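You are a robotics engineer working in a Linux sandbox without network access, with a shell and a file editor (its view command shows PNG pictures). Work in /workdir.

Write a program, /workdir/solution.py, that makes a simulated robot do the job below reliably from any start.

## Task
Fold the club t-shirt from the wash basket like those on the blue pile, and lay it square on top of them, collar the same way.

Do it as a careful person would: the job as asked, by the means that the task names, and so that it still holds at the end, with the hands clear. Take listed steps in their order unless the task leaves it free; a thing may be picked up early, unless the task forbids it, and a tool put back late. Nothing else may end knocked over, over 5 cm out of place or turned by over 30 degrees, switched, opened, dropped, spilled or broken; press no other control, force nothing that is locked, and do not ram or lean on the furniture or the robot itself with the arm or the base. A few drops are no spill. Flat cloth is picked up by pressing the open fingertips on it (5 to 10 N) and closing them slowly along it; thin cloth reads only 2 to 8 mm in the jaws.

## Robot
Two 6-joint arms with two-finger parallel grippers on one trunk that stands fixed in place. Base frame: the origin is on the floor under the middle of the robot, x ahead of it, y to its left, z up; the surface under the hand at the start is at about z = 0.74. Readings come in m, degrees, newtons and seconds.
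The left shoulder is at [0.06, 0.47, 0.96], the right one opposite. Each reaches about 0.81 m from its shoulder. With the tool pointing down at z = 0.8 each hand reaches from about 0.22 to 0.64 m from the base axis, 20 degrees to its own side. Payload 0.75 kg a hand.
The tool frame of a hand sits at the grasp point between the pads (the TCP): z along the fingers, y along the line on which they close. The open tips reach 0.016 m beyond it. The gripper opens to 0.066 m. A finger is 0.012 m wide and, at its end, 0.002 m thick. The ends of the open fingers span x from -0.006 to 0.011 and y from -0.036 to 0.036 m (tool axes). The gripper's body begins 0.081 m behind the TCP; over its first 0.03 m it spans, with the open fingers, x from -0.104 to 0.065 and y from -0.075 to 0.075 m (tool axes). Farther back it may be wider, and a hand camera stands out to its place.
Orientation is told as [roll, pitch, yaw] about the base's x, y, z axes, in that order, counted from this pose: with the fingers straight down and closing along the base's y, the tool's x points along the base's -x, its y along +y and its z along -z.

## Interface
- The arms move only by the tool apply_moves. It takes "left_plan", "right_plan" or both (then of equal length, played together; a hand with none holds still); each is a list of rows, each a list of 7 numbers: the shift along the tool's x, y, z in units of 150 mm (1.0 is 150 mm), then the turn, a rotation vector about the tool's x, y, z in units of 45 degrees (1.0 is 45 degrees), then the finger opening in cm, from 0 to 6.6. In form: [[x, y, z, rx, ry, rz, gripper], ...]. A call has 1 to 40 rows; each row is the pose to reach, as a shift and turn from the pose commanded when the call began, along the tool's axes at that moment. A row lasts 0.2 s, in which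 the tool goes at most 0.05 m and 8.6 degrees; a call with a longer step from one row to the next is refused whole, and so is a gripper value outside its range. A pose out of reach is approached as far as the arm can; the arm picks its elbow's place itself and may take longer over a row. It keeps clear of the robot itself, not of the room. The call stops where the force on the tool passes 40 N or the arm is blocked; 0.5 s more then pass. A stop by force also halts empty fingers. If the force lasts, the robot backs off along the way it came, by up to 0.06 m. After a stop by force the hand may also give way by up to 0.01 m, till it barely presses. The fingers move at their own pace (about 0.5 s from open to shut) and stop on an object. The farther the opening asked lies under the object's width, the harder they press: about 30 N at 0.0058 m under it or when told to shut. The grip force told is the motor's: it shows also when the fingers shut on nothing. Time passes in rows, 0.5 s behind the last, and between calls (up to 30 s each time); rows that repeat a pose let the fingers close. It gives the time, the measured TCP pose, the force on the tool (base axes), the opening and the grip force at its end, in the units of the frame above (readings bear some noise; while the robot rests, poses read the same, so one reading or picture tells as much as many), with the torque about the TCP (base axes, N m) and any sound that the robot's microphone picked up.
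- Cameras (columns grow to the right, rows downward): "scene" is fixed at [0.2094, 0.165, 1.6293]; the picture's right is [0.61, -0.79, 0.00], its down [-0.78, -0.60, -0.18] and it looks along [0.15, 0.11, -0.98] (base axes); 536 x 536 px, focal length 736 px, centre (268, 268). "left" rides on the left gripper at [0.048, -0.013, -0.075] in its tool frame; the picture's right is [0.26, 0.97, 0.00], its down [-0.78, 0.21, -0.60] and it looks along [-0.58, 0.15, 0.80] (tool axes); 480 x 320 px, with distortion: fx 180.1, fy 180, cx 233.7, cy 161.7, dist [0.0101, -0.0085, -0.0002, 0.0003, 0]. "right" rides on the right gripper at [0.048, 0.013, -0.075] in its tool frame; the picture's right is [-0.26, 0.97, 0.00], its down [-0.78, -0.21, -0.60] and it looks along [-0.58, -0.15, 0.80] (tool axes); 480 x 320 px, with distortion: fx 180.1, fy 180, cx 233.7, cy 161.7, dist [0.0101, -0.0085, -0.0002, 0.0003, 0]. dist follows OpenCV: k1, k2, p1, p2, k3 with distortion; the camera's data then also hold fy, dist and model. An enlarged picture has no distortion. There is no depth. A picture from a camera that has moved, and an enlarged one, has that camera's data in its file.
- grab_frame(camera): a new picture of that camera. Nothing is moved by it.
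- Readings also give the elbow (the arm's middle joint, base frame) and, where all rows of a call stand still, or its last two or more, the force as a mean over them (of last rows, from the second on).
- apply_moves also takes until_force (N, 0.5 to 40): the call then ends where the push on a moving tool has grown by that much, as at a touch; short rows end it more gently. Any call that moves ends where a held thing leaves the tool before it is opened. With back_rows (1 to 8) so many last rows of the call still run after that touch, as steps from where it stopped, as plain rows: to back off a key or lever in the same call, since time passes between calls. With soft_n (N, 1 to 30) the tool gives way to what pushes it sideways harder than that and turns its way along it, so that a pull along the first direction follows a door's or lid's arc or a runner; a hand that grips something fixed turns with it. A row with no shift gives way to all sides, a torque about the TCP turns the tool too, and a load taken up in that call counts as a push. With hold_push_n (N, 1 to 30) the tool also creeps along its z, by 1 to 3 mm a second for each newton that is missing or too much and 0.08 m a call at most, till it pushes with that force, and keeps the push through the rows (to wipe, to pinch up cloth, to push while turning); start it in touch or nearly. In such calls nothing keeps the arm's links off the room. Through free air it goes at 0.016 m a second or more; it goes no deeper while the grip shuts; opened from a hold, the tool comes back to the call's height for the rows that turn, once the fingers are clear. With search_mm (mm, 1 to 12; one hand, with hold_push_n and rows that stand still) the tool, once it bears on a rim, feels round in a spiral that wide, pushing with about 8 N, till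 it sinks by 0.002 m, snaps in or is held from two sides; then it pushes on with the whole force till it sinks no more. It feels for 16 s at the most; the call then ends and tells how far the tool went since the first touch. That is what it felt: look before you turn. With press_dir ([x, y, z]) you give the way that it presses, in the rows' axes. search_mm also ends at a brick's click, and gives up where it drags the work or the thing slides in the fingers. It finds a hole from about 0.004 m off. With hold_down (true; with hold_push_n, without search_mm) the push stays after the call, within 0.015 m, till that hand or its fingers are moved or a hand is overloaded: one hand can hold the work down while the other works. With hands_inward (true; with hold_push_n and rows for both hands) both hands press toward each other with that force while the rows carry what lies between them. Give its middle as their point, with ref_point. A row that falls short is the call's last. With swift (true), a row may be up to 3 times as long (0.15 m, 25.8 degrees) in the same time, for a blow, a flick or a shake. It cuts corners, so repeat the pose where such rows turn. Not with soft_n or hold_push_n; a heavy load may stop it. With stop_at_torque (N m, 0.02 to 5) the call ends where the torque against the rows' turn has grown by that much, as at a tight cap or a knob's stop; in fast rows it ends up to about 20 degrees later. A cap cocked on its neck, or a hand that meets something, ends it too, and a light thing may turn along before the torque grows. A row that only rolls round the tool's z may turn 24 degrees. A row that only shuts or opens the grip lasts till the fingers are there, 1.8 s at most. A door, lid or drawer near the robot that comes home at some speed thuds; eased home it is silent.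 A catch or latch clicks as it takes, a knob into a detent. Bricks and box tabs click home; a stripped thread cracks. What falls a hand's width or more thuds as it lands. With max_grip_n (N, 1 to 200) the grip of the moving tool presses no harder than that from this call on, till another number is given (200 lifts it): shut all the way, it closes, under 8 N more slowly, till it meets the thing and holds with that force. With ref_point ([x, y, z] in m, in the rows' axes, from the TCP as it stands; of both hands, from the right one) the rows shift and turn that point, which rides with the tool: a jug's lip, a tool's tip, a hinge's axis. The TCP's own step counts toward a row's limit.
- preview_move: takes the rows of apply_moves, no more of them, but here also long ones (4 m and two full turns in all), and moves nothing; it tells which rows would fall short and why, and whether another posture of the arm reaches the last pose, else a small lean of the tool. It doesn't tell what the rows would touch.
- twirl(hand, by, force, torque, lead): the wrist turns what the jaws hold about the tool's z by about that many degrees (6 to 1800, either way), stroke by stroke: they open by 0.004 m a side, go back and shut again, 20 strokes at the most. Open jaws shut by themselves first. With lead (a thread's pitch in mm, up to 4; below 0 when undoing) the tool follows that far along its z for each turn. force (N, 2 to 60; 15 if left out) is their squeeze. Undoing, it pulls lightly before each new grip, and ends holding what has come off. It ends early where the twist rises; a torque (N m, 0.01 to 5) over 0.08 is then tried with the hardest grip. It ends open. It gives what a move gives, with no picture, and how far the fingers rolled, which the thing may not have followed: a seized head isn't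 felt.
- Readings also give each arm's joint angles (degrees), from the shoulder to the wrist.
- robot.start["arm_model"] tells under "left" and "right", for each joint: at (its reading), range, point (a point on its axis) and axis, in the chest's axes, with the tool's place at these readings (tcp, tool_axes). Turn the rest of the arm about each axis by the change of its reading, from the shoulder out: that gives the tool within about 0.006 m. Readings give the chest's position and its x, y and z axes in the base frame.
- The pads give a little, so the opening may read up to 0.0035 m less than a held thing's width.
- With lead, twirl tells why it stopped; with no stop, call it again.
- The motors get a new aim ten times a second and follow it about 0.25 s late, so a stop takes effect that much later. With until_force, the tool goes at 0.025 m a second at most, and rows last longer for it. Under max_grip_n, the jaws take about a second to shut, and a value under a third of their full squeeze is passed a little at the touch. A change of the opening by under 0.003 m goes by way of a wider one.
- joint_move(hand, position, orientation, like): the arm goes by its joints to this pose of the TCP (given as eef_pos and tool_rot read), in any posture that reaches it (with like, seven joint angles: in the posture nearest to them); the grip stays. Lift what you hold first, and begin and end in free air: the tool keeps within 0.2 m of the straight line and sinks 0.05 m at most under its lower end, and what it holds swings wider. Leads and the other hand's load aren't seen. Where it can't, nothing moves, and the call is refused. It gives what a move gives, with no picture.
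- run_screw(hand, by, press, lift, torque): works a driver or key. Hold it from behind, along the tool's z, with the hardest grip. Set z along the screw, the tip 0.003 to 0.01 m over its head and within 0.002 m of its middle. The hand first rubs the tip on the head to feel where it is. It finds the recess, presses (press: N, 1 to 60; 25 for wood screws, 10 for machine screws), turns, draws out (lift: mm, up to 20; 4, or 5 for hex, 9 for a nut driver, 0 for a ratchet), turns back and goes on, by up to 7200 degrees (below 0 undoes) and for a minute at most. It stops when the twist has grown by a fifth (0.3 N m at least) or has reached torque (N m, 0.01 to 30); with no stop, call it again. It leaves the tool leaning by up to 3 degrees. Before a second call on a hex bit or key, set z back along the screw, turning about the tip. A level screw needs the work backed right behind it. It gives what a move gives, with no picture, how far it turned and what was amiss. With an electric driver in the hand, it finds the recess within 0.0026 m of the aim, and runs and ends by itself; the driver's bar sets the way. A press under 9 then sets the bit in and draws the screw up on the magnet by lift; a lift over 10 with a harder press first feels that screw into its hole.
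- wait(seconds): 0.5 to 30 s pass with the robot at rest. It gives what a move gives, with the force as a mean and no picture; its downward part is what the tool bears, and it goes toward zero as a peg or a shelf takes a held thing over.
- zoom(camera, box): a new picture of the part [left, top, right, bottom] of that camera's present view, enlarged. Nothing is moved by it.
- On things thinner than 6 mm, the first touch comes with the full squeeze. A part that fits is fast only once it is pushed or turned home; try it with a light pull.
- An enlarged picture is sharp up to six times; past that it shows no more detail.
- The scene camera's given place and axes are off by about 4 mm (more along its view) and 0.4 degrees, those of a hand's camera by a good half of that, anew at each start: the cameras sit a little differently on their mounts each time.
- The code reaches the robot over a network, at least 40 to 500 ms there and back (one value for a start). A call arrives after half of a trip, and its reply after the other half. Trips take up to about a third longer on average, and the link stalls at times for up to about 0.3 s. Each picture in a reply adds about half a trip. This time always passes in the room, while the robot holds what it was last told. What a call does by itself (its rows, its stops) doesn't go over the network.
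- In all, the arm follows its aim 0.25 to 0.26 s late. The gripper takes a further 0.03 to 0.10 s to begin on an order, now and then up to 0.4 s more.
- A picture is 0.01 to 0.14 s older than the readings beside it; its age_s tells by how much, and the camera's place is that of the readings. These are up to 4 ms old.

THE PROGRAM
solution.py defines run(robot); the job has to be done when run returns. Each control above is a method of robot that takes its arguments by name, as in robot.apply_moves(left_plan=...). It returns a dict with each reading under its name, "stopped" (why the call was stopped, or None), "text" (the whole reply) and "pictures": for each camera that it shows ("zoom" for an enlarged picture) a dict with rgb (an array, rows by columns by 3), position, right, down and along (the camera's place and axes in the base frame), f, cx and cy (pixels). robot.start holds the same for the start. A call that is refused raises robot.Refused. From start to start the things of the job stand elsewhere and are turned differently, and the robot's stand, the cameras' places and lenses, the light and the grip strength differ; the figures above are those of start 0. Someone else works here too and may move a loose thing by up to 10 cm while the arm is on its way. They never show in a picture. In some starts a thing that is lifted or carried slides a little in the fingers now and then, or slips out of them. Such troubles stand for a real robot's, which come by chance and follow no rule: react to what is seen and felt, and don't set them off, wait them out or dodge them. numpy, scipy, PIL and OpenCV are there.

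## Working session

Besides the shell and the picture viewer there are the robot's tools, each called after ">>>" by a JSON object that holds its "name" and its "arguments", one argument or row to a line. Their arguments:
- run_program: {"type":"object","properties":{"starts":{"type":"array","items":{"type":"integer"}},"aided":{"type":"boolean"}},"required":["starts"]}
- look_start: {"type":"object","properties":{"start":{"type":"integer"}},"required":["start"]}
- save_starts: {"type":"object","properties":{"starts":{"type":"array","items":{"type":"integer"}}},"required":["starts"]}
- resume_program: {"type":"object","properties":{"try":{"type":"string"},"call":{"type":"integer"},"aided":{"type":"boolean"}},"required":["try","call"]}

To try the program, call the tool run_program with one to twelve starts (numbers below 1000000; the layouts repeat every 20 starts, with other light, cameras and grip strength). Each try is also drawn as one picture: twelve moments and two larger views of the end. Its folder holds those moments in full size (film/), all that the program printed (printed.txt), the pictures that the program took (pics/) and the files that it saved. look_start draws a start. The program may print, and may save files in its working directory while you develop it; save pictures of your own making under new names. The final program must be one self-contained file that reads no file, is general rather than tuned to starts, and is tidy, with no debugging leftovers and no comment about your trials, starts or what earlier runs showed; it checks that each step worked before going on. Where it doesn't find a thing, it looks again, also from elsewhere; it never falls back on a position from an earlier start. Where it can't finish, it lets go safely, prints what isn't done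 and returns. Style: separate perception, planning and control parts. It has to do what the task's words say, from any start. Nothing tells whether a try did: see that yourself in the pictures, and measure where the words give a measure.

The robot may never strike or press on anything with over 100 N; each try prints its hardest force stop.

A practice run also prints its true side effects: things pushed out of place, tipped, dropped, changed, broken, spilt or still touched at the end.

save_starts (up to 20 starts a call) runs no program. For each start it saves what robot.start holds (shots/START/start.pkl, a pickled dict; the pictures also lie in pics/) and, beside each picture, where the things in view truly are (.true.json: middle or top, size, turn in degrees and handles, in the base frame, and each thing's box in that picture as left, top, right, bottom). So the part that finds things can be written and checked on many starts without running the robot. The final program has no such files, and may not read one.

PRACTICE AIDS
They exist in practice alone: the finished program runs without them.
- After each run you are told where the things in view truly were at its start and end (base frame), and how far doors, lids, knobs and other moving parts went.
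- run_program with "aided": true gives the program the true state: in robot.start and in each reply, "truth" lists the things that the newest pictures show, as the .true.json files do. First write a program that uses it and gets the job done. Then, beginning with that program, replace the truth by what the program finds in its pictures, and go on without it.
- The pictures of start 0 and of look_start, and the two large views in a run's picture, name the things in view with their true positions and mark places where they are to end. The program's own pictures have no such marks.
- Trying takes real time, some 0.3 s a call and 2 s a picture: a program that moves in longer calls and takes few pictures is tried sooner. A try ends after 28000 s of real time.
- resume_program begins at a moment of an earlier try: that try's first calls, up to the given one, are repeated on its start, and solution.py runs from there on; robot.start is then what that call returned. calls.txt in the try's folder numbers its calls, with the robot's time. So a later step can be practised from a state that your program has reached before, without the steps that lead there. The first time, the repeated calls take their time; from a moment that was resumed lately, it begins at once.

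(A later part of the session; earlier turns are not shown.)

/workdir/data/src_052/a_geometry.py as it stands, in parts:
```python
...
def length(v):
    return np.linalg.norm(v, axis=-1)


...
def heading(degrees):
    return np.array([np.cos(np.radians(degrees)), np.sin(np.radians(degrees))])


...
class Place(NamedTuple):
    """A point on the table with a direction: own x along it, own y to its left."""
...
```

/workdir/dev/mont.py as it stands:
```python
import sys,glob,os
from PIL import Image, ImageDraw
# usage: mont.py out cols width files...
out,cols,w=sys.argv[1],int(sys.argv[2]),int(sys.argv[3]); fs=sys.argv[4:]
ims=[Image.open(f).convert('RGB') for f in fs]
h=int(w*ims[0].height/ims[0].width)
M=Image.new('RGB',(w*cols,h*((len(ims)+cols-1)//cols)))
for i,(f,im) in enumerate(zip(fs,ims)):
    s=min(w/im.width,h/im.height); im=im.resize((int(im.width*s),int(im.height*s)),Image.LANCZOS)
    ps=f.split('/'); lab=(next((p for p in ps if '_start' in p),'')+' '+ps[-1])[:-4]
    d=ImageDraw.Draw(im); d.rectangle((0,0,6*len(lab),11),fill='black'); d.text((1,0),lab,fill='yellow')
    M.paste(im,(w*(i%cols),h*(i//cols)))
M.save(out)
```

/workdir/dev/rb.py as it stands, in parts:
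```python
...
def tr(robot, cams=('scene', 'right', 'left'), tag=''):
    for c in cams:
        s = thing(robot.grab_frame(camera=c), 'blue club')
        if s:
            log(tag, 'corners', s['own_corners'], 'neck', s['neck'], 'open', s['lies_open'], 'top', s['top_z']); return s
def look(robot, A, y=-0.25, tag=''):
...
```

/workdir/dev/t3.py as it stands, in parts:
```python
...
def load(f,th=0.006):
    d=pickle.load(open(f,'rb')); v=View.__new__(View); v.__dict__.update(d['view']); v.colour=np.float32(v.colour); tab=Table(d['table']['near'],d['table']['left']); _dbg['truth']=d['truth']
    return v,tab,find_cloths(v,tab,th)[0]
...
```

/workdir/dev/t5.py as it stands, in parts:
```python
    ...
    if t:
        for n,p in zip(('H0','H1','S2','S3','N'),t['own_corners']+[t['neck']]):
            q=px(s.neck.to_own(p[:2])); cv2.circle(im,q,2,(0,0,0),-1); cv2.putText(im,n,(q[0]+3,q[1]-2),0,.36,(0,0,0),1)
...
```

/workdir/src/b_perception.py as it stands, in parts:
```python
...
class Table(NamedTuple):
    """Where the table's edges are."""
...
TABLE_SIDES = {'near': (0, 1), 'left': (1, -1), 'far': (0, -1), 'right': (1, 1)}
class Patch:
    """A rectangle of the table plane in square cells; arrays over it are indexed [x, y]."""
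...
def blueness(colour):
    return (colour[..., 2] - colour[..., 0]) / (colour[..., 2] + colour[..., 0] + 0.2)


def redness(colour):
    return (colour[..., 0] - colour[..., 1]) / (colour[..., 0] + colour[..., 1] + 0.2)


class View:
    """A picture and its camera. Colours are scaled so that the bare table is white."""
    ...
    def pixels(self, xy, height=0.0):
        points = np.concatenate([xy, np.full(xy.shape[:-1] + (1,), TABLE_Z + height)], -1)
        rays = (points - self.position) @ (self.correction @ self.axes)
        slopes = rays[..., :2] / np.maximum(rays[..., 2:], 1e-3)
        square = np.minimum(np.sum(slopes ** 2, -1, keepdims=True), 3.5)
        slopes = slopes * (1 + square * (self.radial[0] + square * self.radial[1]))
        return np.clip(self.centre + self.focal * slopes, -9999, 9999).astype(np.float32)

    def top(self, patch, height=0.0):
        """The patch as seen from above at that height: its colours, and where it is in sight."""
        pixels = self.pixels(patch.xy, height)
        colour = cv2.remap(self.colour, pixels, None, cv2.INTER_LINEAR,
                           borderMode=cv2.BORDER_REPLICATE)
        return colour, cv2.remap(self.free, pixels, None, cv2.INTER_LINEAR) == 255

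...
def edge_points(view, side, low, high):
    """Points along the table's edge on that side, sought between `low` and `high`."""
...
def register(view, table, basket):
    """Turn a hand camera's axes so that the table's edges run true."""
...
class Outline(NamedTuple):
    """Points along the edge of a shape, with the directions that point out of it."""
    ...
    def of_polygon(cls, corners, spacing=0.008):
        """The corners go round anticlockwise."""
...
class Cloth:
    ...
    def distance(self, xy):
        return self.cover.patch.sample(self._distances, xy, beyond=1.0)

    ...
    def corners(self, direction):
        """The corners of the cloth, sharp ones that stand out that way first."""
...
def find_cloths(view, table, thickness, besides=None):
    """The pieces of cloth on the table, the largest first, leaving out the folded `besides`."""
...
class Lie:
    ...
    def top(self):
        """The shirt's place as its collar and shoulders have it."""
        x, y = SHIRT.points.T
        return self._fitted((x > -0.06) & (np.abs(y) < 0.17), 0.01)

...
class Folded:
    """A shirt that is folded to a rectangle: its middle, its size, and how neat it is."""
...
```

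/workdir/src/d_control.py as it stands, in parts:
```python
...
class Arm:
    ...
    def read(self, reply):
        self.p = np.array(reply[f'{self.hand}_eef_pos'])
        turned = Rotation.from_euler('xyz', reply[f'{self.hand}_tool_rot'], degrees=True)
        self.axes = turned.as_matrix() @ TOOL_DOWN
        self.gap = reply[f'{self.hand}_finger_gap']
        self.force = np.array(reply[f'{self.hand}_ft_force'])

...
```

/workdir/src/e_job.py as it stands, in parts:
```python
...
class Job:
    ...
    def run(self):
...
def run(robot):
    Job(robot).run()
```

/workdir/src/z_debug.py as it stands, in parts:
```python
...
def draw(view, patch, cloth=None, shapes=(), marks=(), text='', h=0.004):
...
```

View /tmp/m.png

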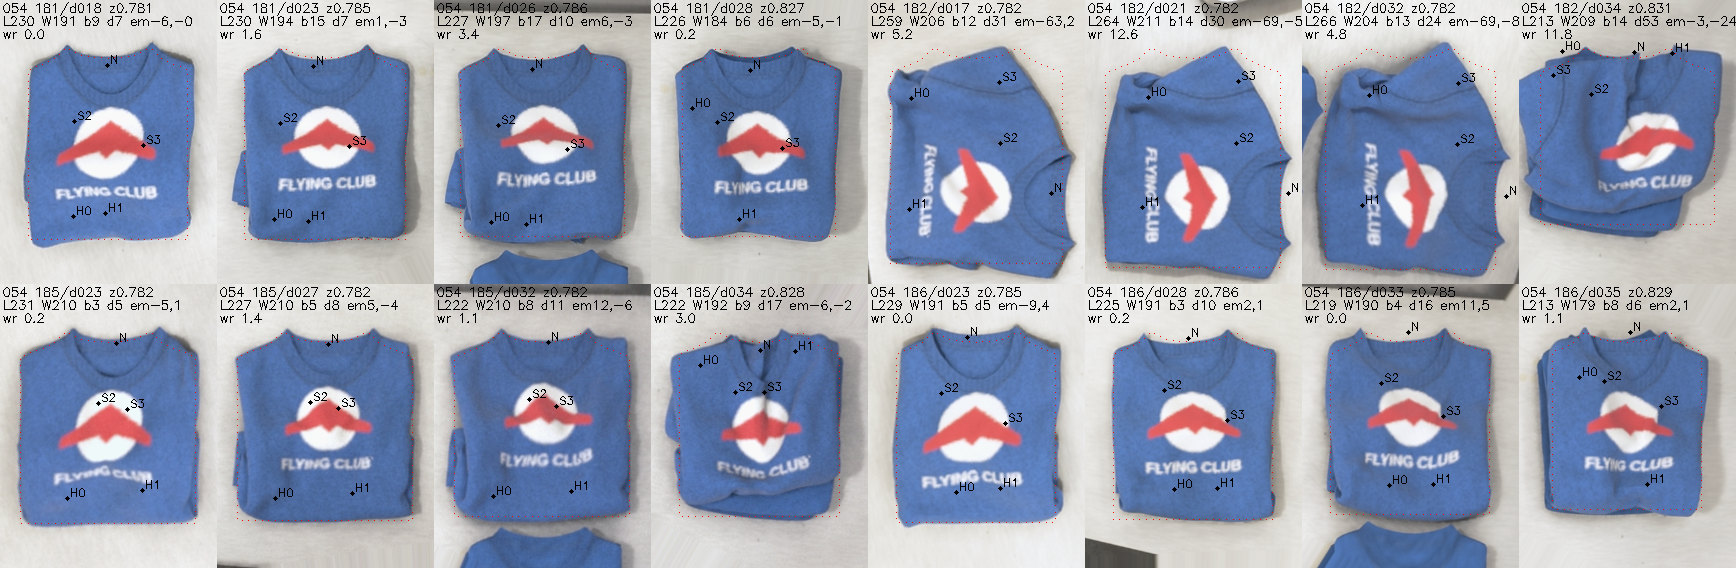

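View /tmp/m2.png

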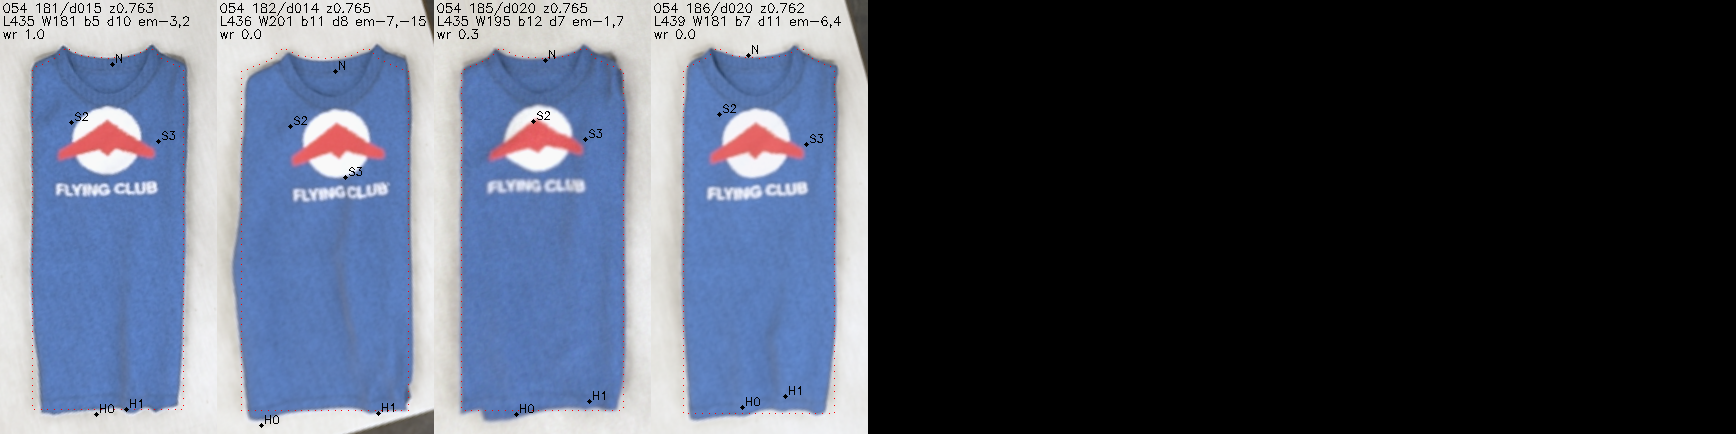

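View /tmp/m3.png

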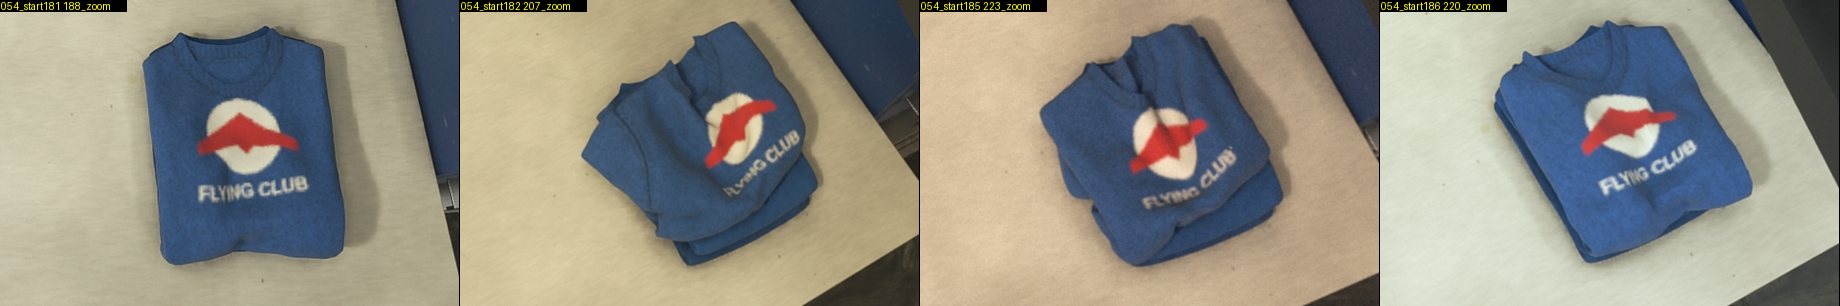

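```bash
cd /workdir; python3 dev/mont.py /tmp/m.png 6 300 runs/054_start180/d*_lie.png runs/054_start183/d*_lie.png; grep -B8 -A3 "SETBACK" runs/054_start180/log.txt | cut -c1-250
```

```text
  141.4 r [0.283 0.09  0.758] e[-2  0  3] F[0 0 2] tilt 10 gap 35.8 q[ 66  61  48   7  64 -40] t5
  142.2 r [0.283 0.09  0.755] e[-2  0  5] F[ 0 -2  4] tilt 10 gap 35.8 q[ 66  61  48   7  64 -40] t3
  147.8 r [0.283 0.09  0.755] e[-2  2  5] F[1 2 8] tilt 10 gap 6.7 q[ 66  61  48   7  63 -41] t34
  149.4 r [0.283 0.09  0.99 ] e[  1  -2 -21] F[ 0 -2 -1] tilt 15 gap 6.4 q[ 66  50  29   5  90 -37] t19
  153.2 r [ 0.64 -0.39  1.32] e[ 14   3 -22] F[2 0 1] tilt 66 gap 6.1 q[ 8 26 26  1 65 -1] t26
  157.8 r [0.348 0.11  0.77 ] e[-2 -3 -5] F[-2 -4  1] tilt 16 gap 5.8 q[ 64  67  35   0  63 -57] t45
  160.2 r [0.348 0.11  0.89 ] e[ -8 -16 -97] F[1 1 0] tilt 10 gap 60.2 q[ 64  66  31   0  73 -57] t36
TEXT ["right joints allow a turn about the tool's z of: [230.0, -110.0]", 'stops so far: 1', 'stopped in row 5 (right hand): the arm was blocked; the commanded pose is now the measured one']
SETBACK stopped in row 5 (right hand): the arm was blocked; the commanded pose is now the measured one
  160.9 r [0.34  0.094 0.803] e[ -1  -3 -11] F[ 0  1 -1] tilt 10 gap 60.2 q[ 64  66  31   0  74 -57] t2
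  162.7 r [0.34  0.094 0.923] e[ -1  -4 -21] F[0 1 0] tilt 15 gap 60.2 q[ 64  57  29   0  82 -57] t1
STEP spread at 162.7
```

View /tmp/m.png

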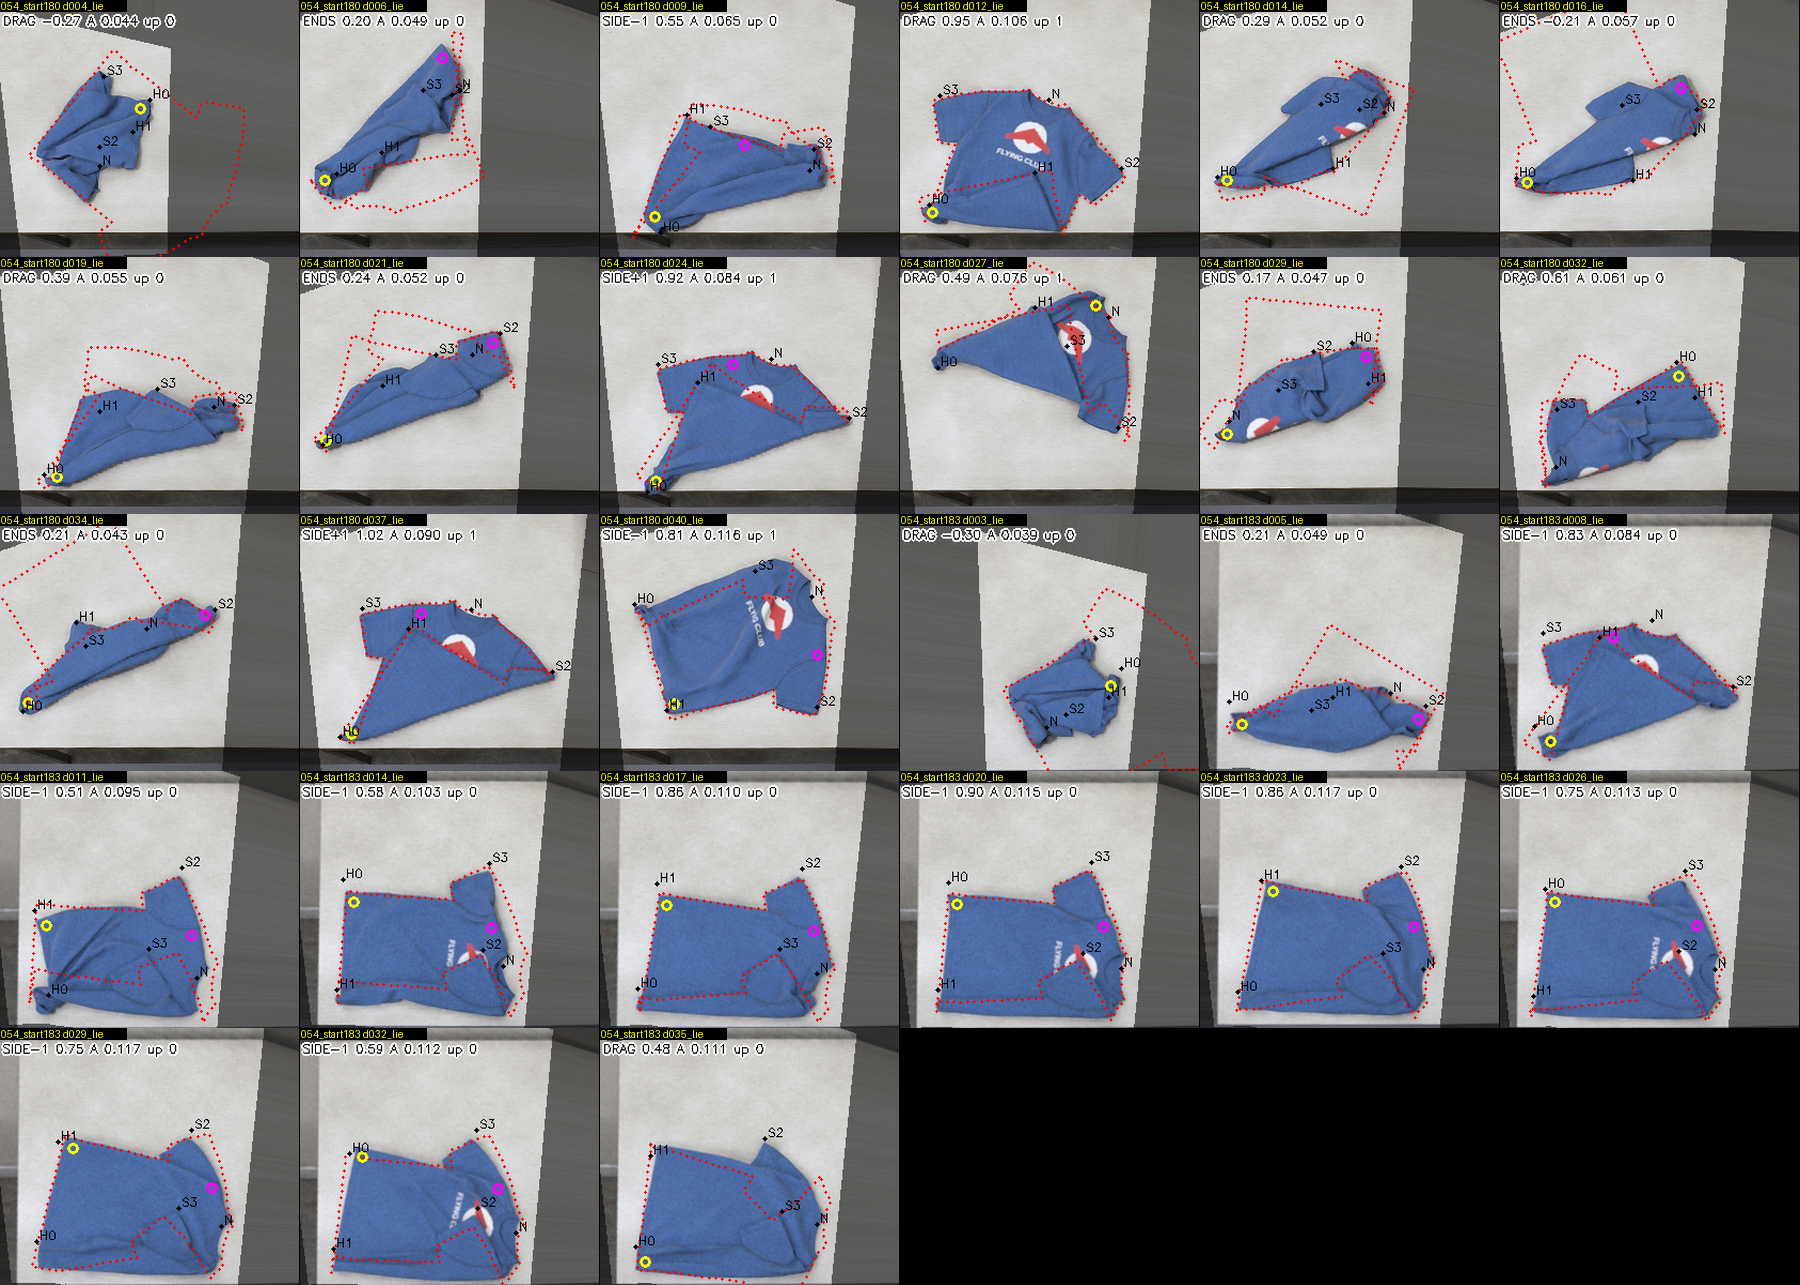

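```bash
cd /workdir && for s in 180 181 182 183 185 186; do grep -h "^Table" runs/054_start$s/log.txt; grep -h "^register" runs/054_start$s/log.txt | sed -n '1p;2p;5p;7p;$p'; done; python3 dev/mont.py /tmp/m.png 3 600 runs/054_start183/pics/00[1-4]_scene.png $(ls runs/054_start183/pics/*zoom.png | sed -n '7p') $(ls runs/054_start183/pics/*.png | grep -B1 $(ls runs/054_start183/pics/*zoom.png | sed -n '7p') | head -1) ; cat > /tmp/r.py <<'EOF'
import sys
sys.argv=sys.argv[:1]
__name__='x'; exec(open('/workdir/dev/t3.py').read())
for f in sorted(glob.glob('/workdir/runs/0[45][4789]*/d001_pile.pkl'))+['/workdir/runs/054_start183/d014_lie.pkl','/workdir/runs/054_start183/d020_lie.pkl','/workdir/runs/054_start183/d008_lie.pkl']:
    v,tab,c=load(f); P=c.cover.patch; col,seen=v.top(P,.02); m=c.distance(P.xy)==0
    r=redness(col)[m]; print(f[14:],[int((r>t).sum()*4/100) for t in (.1,.15,.2,.25,.3,.35,.4)],round(c.emblem_area*1e4,1),'blue',np.percentile(blueness(col)[m],[30,50,90]).round(2))
EOF
python3 -W ignore /tmp/r.py
```

```text
Table(near=0.2278183235864035, left=0.3900740700291248)
register [ 0.  -2.4  0.7] {'near': (132, 0.228, 0.001), 'left': (61, 0.365, 0.002), 'right': (110, -0.809, 0.003)}
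register [ 4.   1.1 -0.9] {'near': (221, 0.228, 0.0), 'left': (115, 0.39, 0.001)}
register [ 4.1  2.1 -0.3] {'near': (223, 0.228, 0.001), 'left': (110, 0.39, 0.001)}
register [ 4.2  2.  -0.2] {'near': (201, 0.228, 0.001), 'left': (111, 0.39, 0.001)}
register [ 2.9  3.4 -0.6] {'near': (231, 0.228, 0.001), 'left': (109, 0.39, 0.001)}
Table(near=0.1910399762326972, left=0.3341720977016832)
register [-1.4  0.1  3.3] {'near': (137, 0.191, 0.001), 'left': (62, 0.337, 0.002), 'right': (105, -0.873, 0.003)}
register [-1.7 -0.7  3.4] {'near': (236, 0.191, 0.0), 'left': (116, 0.335, 0.001)}
register [-2.1 -1.1  3.9] {'near': (238, 0.191, 0.001), 'left': (116, 0.335, 0.002)}
register [-2.  -1.   3.7] {'near': (237, 0.191, 0.001), 'left': (115, 0.335, 0.002)}
register [-0.9 -0.   3.4] {'near': (133, 0.191, 0.001), 'left': (53, 0.348, 0.002), 'right': (133, -0.867, 0.003)}
Table(near=0.22418017933079598, left=0.08608017000228156)
register [-3.8  4.   0.6] {'near': (160, 0.224, 0.001), 'right': (114, -1.115, 0.005)}
register [-5.1  2.4  0.5] {'near': (160, 0.224, 0.0), 'left': (68, 0.086, 0.001)}
register [-4.  -4.   2.5] {'near': (95, 0.224, 0.003), 'left': (136, 0.086, 0.001)}
register [-3.9 -4.   2.6] {'near': (95, 0.224, 0.003), 'left': (138, 0.086, 0.001)}
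register [-3.6  4.2  0.5] {'near': (161, 0.224, 0.001), 'right': (154, -1.114, 0.002)}
Table(near=0.1808843811969336, left=0.14212955756937462)
register [-1.8 -1.6 -0.7] {'near': (166, 0.181, 0.002), 'right': (71, -1.058, 0.005)}
register [-0.2 -1.7 -0.9] {'near': (169, 0.181, 0.001), 'far': (14, 0.771, 0.002)}
register [ 3.2  1.5 -1.7] {'near': (140, 0.181, 0.002), 'left': (132, 0.142, 0.001)}
register [ 3.3  1.5 -1.6] {'near': (143, 0.181, 0.003), 'left': (132, 0.142, 0.001)}
register [ 3.3  1.4 -1.5] {'near': (147, 0.182, 0.003), 'left': (130, 0.142, 0.001)}
Table(near=0.18770962306522576, left=0.24984431851851618)
register [ 1.9  0.4 -3.2] {'near': (165, 0.188, 0.001), 'far': (151, 0.794, 0.001)}
register [ 1.1  0.6 -3.1] {'near': (165, 0.188, 0.001), 'left': (32, 0.25, 0.001)}
register [-1.5  0.6 -3.2] {'near': (186, 0.187, 0.003), 'left': (129, 0.25, 0.001)}
register [-1.6  0.4 -2.8] {'near': (176, 0.187, 0.003), 'left': (129, 0.25, 0.001)}
register [ 1.2  0.2 -3. ] {'near': (166, 0.188, 0.001), 'right': (92, -0.95, 0.006)}
Table(near=0.22810977411364902, left=0.14972567156389296)
register [ 3.9 -0.4 -1.2] {'near': (165, 0.228, 0.001), 'far': (127, 0.833, 0.001)}
register [ 4.1  0.8 -1.2] {'near': (163, 0.228, 0.001), 'far': (43, 0.835, 0.002)}
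register [-0.4  3.1 -1.4] {'near': (190, 0.228, 0.001), 'left': (109, 0.15, 0.001)}
register [-0.4  3.1 -1.5] {'near': (190, 0.228, 0.0), 'left': (106, 0.15, 0.001)}
register [ 4.  -0.6 -1.2] {'near': (166, 0.228, 0.001), 'far': (114, 0.832, 0.001)}
048_start140/d001_pile.pkl [29, 26, 24, 21, 19, 16, 13] 21.9 blue [0.32 0.37 0.39]
048_start142/d001_pile.pkl [29, 27, 24, 22, 19, 16, 13] 22.5 blue [0.29 0.35 0.38]
048_start143/d001_pile.pkl [28, 26, 23, 21, 18, 16, 12] 21.6 blue [0.3  0.36 0.39]
048_start144/d001_pile.pkl [29, 26, 24, 21, 19, 16, 13] 22.0 blue [0.3  0.35 0.38]
048_start148/d001_pile.pkl [30, 27, 25, 22, 19, 17, 14] 22.6 blue [0.32 0.37 0.39]
048_start150/d001_pile.pkl [29, 26, 24, 21, 19, 16, 13] 22.3 blue [0.33 0.38 0.4 ]
049_start162/d001_pile.pkl [29, 27, 24, 22, 19, 16, 13] 22.7 blue [0.3  0.36 0.39]
049_start163/d001_pile.pkl [29, 26, 24, 21, 19, 16, 12] 22.2 blue [0.3  0.36 0.39]
049_start164/d001_pile.pkl [30, 27, 24, 22, 19, 16, 13] 22.4 blue [0.31 0.37 0.4 ]
049_start166/d001_pile.pkl [30, 27, 25, 22, 20, 17, 13] 22.6 blue [0.31 0.37 0.4 ]
049_start168/d001_pile.pkl [29, 26, 24, 22, 18, 16, 12] 22.2 blue [0.31 0.36 0.39]
049_start170/d001_pile.pkl [30, 27, 24, 22, 19, 17, 13] 22.3 blue [0.33 0.38 0.4 ]
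054_start180/d001_pile.pkl [29, 27, 24, 22, 19, 17, 14] 22.2 blue [0.32 0.37 0.39]
054_start181/d001_pile.pkl [30, 27, 25, 23, 20, 17, 13] 23.2 blue [0.31 0.36 0.39]
054_start182/d001_pile.pkl [30, 27, 25, 22, 19, 16, 13] 22.5 blue [0.29 0.35 0.38]
054_start183/d001_pile.pkl [29, 27, 24, 21, 19, 16, 12] 22.2 blue [0.31 0.37 0.4 ]
054_start185/d001_pile.pkl [30, 27, 24, 22, 19, 16, 13] 22.6 blue [0.31 0.37 0.39]
054_start186/d001_pile.pkl [29, 26, 24, 21, 19, 16, 13] 22.2 blue [0.3  0.36 0.39]
054_start183/d014_lie.pkl [5, 5, 4, 4, 3, 2, 2] 3.9 blue [0.35 0.36 0.38]
054_start183/d020_lie.pkl [9, 8, 7, 6, 5, 4, 2] 4.9 blue [0.36 0.37 0.38]
054_start183/d008_lie.pkl [6, 5, 4, 3, 3, 2, 1] 2.9 blue [0.35 0.36 0.38]
```

View /tmp/m.png

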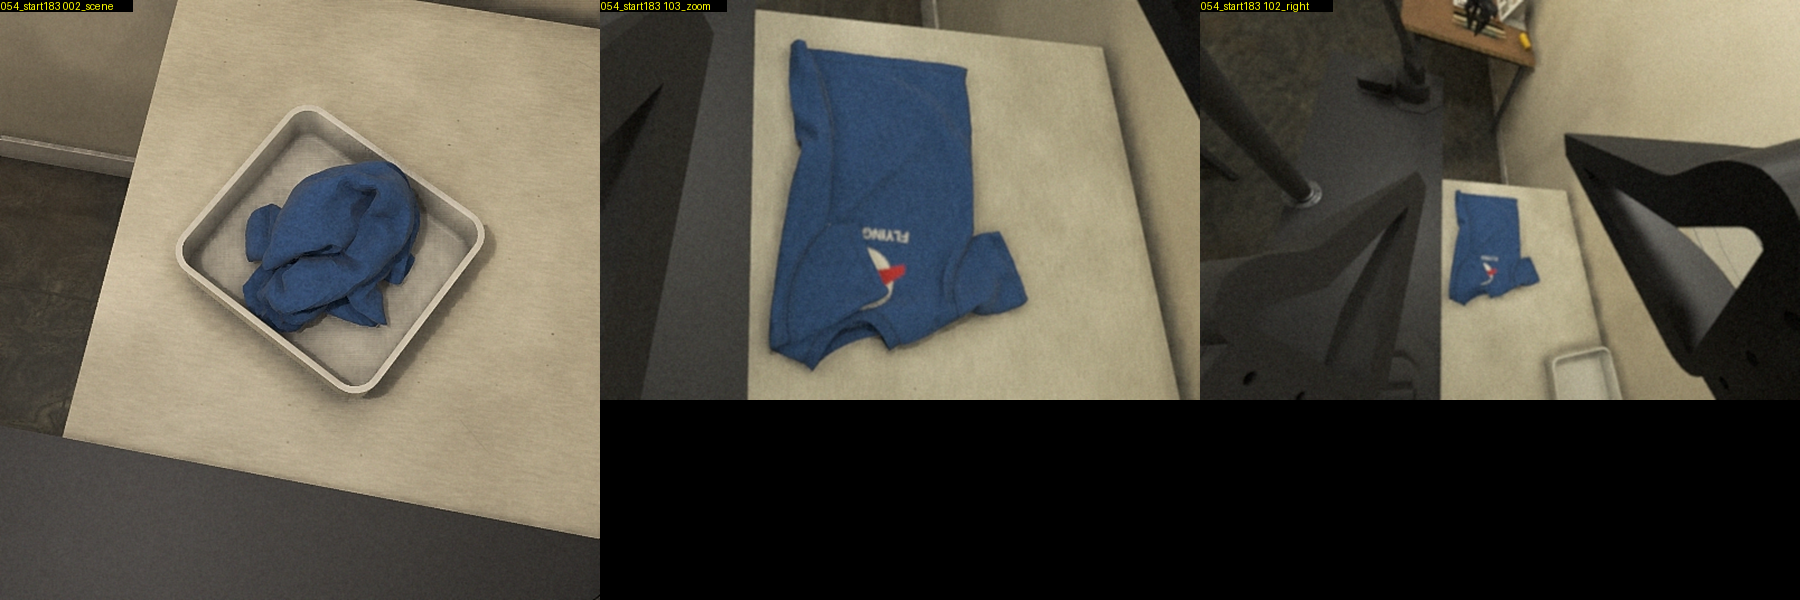

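```bash
cd /workdir && cat runs/054_start183/pics/102_right.json | tr -d '\n ' | cut -c1-700; echo; cat > dev/t6.py <<'EOF'
"""t6.py out run:pic ... registered top view of whole table"""
import sys,json,re
sys.argv,args=sys.argv[:1],sys.argv[1:]
__name__='x'; exec(open('/workdir/dev/t3.py').read())
def log(*a): print(*a)
def pic(f):
    d=json.load(open(f[:-4]+'.json')); d['rgb']=cv2.imread(f)[...,::-1]; return d
def table_of(f):
    return Table(*map(float,re.search(r'Table\(near=([\d.]+), left=([\d.]+)',open(f.split('/pics')[0]+'/log.txt').read()).groups()))
if args:
  ims=[]
  for f in args[1:]:
    tab=table_of(f); v=View(pic(f),'right',6.6); b=Place(np.array([tab.near+.465,-.62]),0)
    raw={s:edge_points(v,s,getattr(tab,s)-.15,getattr(tab,s)+.15) for s in TABLE_SIDES}
    im0=cv2.resize(cv2.imread(f)[...,::-1],None,fx=1.5,fy=1.5)
    for s,p in raw.items():
        if len(p):
            for q in v.pixels(p): cv2.circle(im0,tuple(int(x) for x in (q+.5)*1.5),0,(255,0,0),-1)
    register(v,tab,b)
    ring=Outline.of_polygon(np.array([(tab.near,tab.left),(tab.near,tab.right),(tab.far,tab.right),(tab.far,tab.left)]),.02).points
    im=draw(v,Patch((0.1,-1.2),(0.9999,0.5999),0.0025),None,[ring],h=0); ims.append(np.vstack([im0,im]))
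  cv2.imwrite(args[0],np.hstack(ims)[...,::-1])
EOF
ls runs/054_start182/pics/*.png | sed -n '20,30p'; python3 -W ignore dev/t6.py /tmp/m.png runs/054_start183/pics/102_right.png $(ls runs/054_start182/pics/*.png | grep -B1 $(ls runs/054_start182/pics/*zoom.png | sed -n '6p') | head -1)
```

```text
{"position":[0.0818,-0.3115,1.5328],"right":[0.9383,-0.0324,0.3444],"down":[0.0948,-0.9334,-0.3461],"along":[0.3327,0.3573,-0.8728],"f":180.1,"cx":233.7,"cy":161.7,"fy":180.0,"dist":[0.0101,-0.0085,-0.0002,0.0003,0],"model":"radial","age_s":0.031}

runs/054_start182/pics/075_right.png
runs/054_start182/pics/076_left.png
runs/054_start182/pics/086_right.png
runs/054_start182/pics/087_zoom.png
runs/054_start182/pics/091_right.png
runs/054_start182/pics/092_left.png
runs/054_start182/pics/104_right.png
runs/054_start182/pics/105_zoom.png
runs/054_start182/pics/109_left.png
runs/054_start182/pics/110_right.png
runs/054_start182/pics/119_right.png
register [ 3.2  1.3 -1.4] {'near': (139, 0.181, 0.002), 'left': (133, 0.142, 0.001)}
register [-3.9 -4.   2.6] {'near': (95, 0.224, 0.003), 'left': (138, 0.086, 0.001)}
```

View /tmp/m.png

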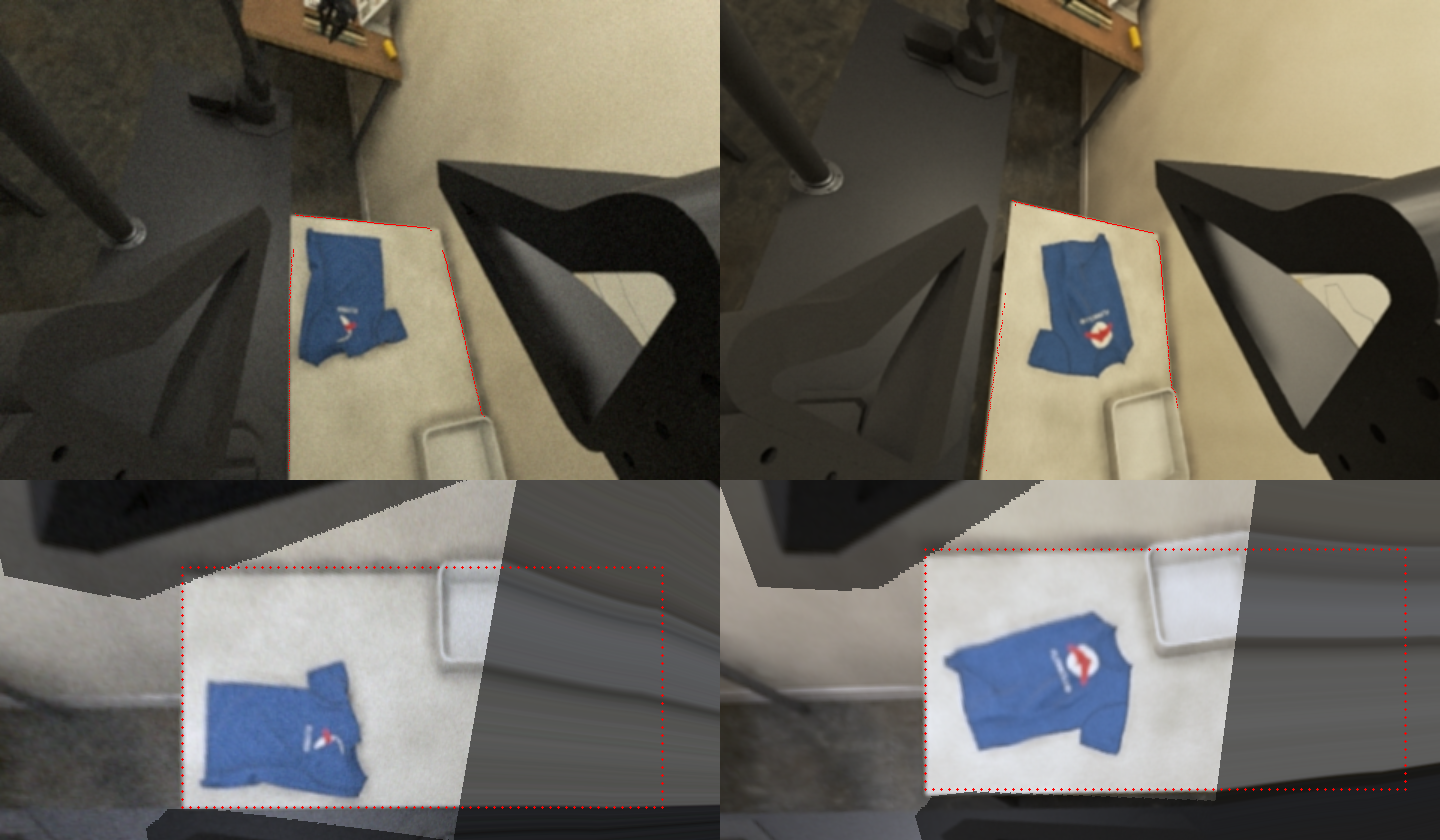

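```bash
cd /workdir && cat > dev/t7.py <<'EOF'
"""registration accuracy against truth over stored views"""
import sys,json,re
sys.argv=sys.argv[:1]
exec(open('/workdir/dev/t6.py').read())
TABS={0:(.23,.39),1:(.18,.34),2:(.23,.09),3:(.18,.14),4:(.18,.19),5:(.18,.24),6:(.23,.14),7:(.23,.09),8:(.18,.34),9:(.18,.24),10:(.23,.29),11:(.18,.14),12:(.23,.09),13:(.23,.14),14:(.18,.19),15:(.23,.09),16:(.18,.34),17:(.18,.34),18:(.23,.09),19:(.23,.29)}
msgs=[]
def log(*a): msgs.append(a)
def work(run):
    out=[]; pics=sorted(glob.glob(run+'/pics/*.png')); n=int(run.split('start')[1])%20
    cand=sorted(glob.glob(run+'/d*_pile.pkl'))[:1]+sorted(glob.glob(run+'/d*_lie.pkl'))[2:]
    best=max(cand[1:],key=lambda f:pickle.load(open(f,'rb'))['truth']['lies_open'])
    for f in (cand[0],best):
        d=pickle.load(open(f,'rb')); z=min((p for p in pics if 'zoom' in p),key=lambda p:np.abs(np.array(json.load(open(p[:-4]+'.json'))['position'])-d['view'].get('mount',d['view']['position'])).sum()+abs(json.load(open(p[:-4]+'.json'))['cx']-.5-d['view']['centre'][0])*1e-2)
        w=pics[pics.index(z)-1]; tab=table_of(w); v=View(pic(w),'right',6.6); zv=View(pic(z),'right',6.6); p0=v.position.copy()
        try: register(v,tab,Place(np.array([tab.near+.465,-.62]) if 'lie' in f else np.array([.43,tab.left-.2]),0))
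        except Setback as e: out.append(f'{f[14:]} {e}'); continue
        zv.correction=v.correction; zv.position=v.position; m=msgs[-1]
        if 'pile' in f:
            true=np.array([TABS[n][0]+.203,TABS[n][1]-.978]); c=min(find_cloths(zv,tab,.036),key=lambda c:length(c.centre-true)); s=Folded(c,0)
            out.append(f"{f[14:26]} pile err {((s.place.xy-true)*1000).round()} L{s.long*1000:.0f} W{s.wide*1000:.0f} dp {((v.position-p0)*1000).round()} {m[1]} { {k:x[0] for k,x in m[2].items()} }")
        else:
            c=find_cloths(zv,tab,.006)[0]; T=np.array(d['truth']['own_corners'])[:,:2]; tips=np.array(c.corners(heading(0)))
            e=[tips[length(tips-t).argmin()]-t for t in T]; e=[(x*1000).round().astype(int).tolist() for x in e if length(x)<.045]
            out.append(f"{f[14:26]} lie  err {e} dp {((v.position-p0)*1000).round()} {m[1]} { {k:x[0] for k,x in m[2].items()} } tab err {((np.array(tab)-TABS[n])*1000).round()}")
    return out
res=sum(map(work,sorted(glob.glob('/workdir/runs/0[45][489]_start1[4-9]*'))),[])
print('\n'.join(sorted(res,key=lambda s:'lie' in s)))
EOF
python3 -W ignore dev/t7.py
```

```text
048_start140 pile err [-1. -4.] L221 W177 dp [0. 0. 0.] [-0.6 -2.9  0.8] {'near': 129, 'left': 63, 'right': 121}
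048_start142 pile err [-9. -2.] L222 W177 dp [0. 0. 0.] [-3.2  3.6  0.4] {'near': 161, 'right': 111}
048_start143 pile err [-1. -6.] L222 W177 dp [0. 0. 0.] [-1.7 -1.8 -0.8] {'near': 165, 'right': 83}
048_start144 pile err [-3. 16.] L222 W176 dp [0. 0. 0.] [ 4.8 -2.1  1.2] {'near': 166, 'far': 115}
048_start148 pile err [-6. -2.] L224 W180 dp [0. 0. 0.] [-0.5  0.1  0. ] {'near': 138, 'left': 43, 'right': 120}
048_start150 pile err [-11.  11.] L222 W178 dp [0. 0. 0.] [ 3.4 -1.1  2.9] {'near': 160, 'left': 27, 'far': 152}
049_start162 pile err [ 6. -1.] L224 W177 dp [0. 0. 0.] [-2.9  2.6  0.6] {'near': 160, 'right': 100}
049_start163 pile err [-3. -4.] L219 W176 dp [0. 0. 0.] [-1.8 -2.  -0.6] {'near': 164, 'right': 80}
049_start164 pile err [ 2. 19.] L223 W178 dp [0. 0. 0.] [ 4.2 -2.3  1.4] {'near': 168, 'far': 116}
049_start166 pile err [ 2. 10.] L224 W179 dp [0. 0. 0.] [ 3.9 -1.3 -1.2] {'near': 166, 'far': 120}
049_start168 pile err [3. 3.] L223 W179 dp [0. 0. 0.] [ 0.3 -0.3 -0.2] {'near': 140, 'left': 47, 'right': 107}
049_start170 pile err [-9. 10.] L223 W179 dp [0. 0. 0.] [ 3.4 -1.4  2.6] {'near': 161, 'left': 26, 'far': 150}
054_start180 pile err [-8. -5.] L221 W179 dp [0. 0. 0.] [ 0.  -2.4  0.7] {'near': 132, 'left': 61, 'right': 110}
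054_start181 pile err [  7. -12.] L228 W182 dp [0. 0. 0.] [-1.4  0.1  3.3] {'near': 137, 'left': 62, 'right': 105}
054_start182 pile err [-8. -9.] L224 W179 dp [0. 0. 0.] [-3.8  4.   0.6] {'near': 160, 'right': 114}
054_start183 pile err [-4. -9.] L222 W177 dp [0. 0. 0.] [-1.8 -1.6 -0.7] {'near': 166, 'right': 71}
054_start185 pile err [3. 5.] L223 W178 dp [0. 0. 0.] [ 1.9  0.4 -3.2] {'near': 165, 'far': 151}
054_start186 pile err [-6.  4.] L223 W178 dp [0. 0. 0.] [ 3.9 -0.4 -1.2] {'near': 165, 'far': 127}
048_start140 lie  err [[4, -5], [-5, -7], [-3, 4]] dp [0. 0. 0.] [ 3.   1.1 -0.2] {'near': 227, 'left': 115} tab err [ 6. -0.]
048_start142 lie  err [[-8, -7], [-3, -2], [-9, 0]] dp [0. 0. 0.] [-3.4 -4.   2.5] {'near': 80, 'left': 138} tab err [-6.  4.]
048_start143 lie  err [[-9, -6], [-7, -1], [-11, 6]] dp [0. 0. 0.] [ 3.3  1.1 -1.9] {'near': 136, 'left': 131} tab err [4. 2.]
048_start144 lie  err [[-5, 5], [-1, 8], [-11, 10]] dp [0. 0. 0.] [1.9 4.2 0.9] {'near': 190, 'left': 109} tab err [4. 8.]
048_start148 lie  err [[10, -13], [-14, -2], [-18, 3]] dp [0. 0. 0.] [-0.6  0.4 -0.1] {'near': 187, 'left': 128} tab err [-1.  0.]
048_start150 lie  err [[16, 9], [-3, 9], [-7, 10]] dp [0. 0. 0.] [1.9 3.  2.7] {'near': 212, 'left': 100} tab err [-5.  8.]
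049_start162 lie  err [[9, -8], [-18, 4]] dp [0. 0. 0.] [-3.8 -5.   2.1] {'near': 91, 'left': 106} tab err [10.  1.]
049_start163 lie  err [[0, 9], [-14, 0], [-16, 9]] dp [0. 0. 0.] [ 3.6  1.3 -1.6] {'near': 145, 'left': 134} tab err [3. 6.]
049_start164 lie  err [[9, -15], [3, -5], [-8, 0]] dp [0. 0. 0.] [1.  3.4 0.9] {'near': 188, 'left': 115} tab err [ 7. -6.]
049_start166 lie  err [[8, -9], [0, -9], [3, -5]] dp [0. 0. 0.] [-0.9  2.3 -1.5] {'near': 189, 'left': 106} tab err [ 6. -2.]
049_start168 lie  err [[3, 2], [-5, 0], [-6, 5]] dp [0. 0. 0.] [-0.4 -0.1 -0. ] {'near': 220, 'left': 126} tab err [10. 10.]
049_start170 lie  err [[-15, 14], [-11, 1], [-14, 7]] dp [0. 0. 0.] [1.7 2.9 2.7] {'near': 213, 'left': 96} tab err [-4.  7.]
054_start180 lie  err [[-6, -8], [-5, -3], [-14, 1]] dp [0. 0. 0.] [ 2.9  3.4 -0.6] {'near': 231, 'left': 109} tab err [-2.  0.]
054_start181 lie  err [[17, -9], [10, -10], [5, -9]] dp [0. 0. 0.] [-2. -1.  4.] {'near': 237, 'left': 115} tab err [11. -6.]
054_start182 lie  err [[0, -12], [-21, -18], [-3, -10]] dp [0. 0. 0.] [-3.9 -4.   2.6] {'near': 95, 'left': 138} tab err [-6. -4.]
054_start183 lie  err [[-32, 1], [-3, -14], [-16, 9]] dp [0. 0. 0.] [ 3.2  1.  -1.3] {'near': 154, 'left': 129} tab err [1. 2.]
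054_start185 lie  err [[10, -2], [-21, 13], [19, 2]] dp [0. 0. 0.] [-1.6  0.4 -2.8] {'near': 176, 'left': 129} tab err [ 8. 10.]
054_start186 lie  err [[9, -4], [0, 3], [11, 3]] dp [0. 0. 0.] [-0.4  3.  -1.5] {'near': 191, 'left': 106} tab err [-2. 10.]
```

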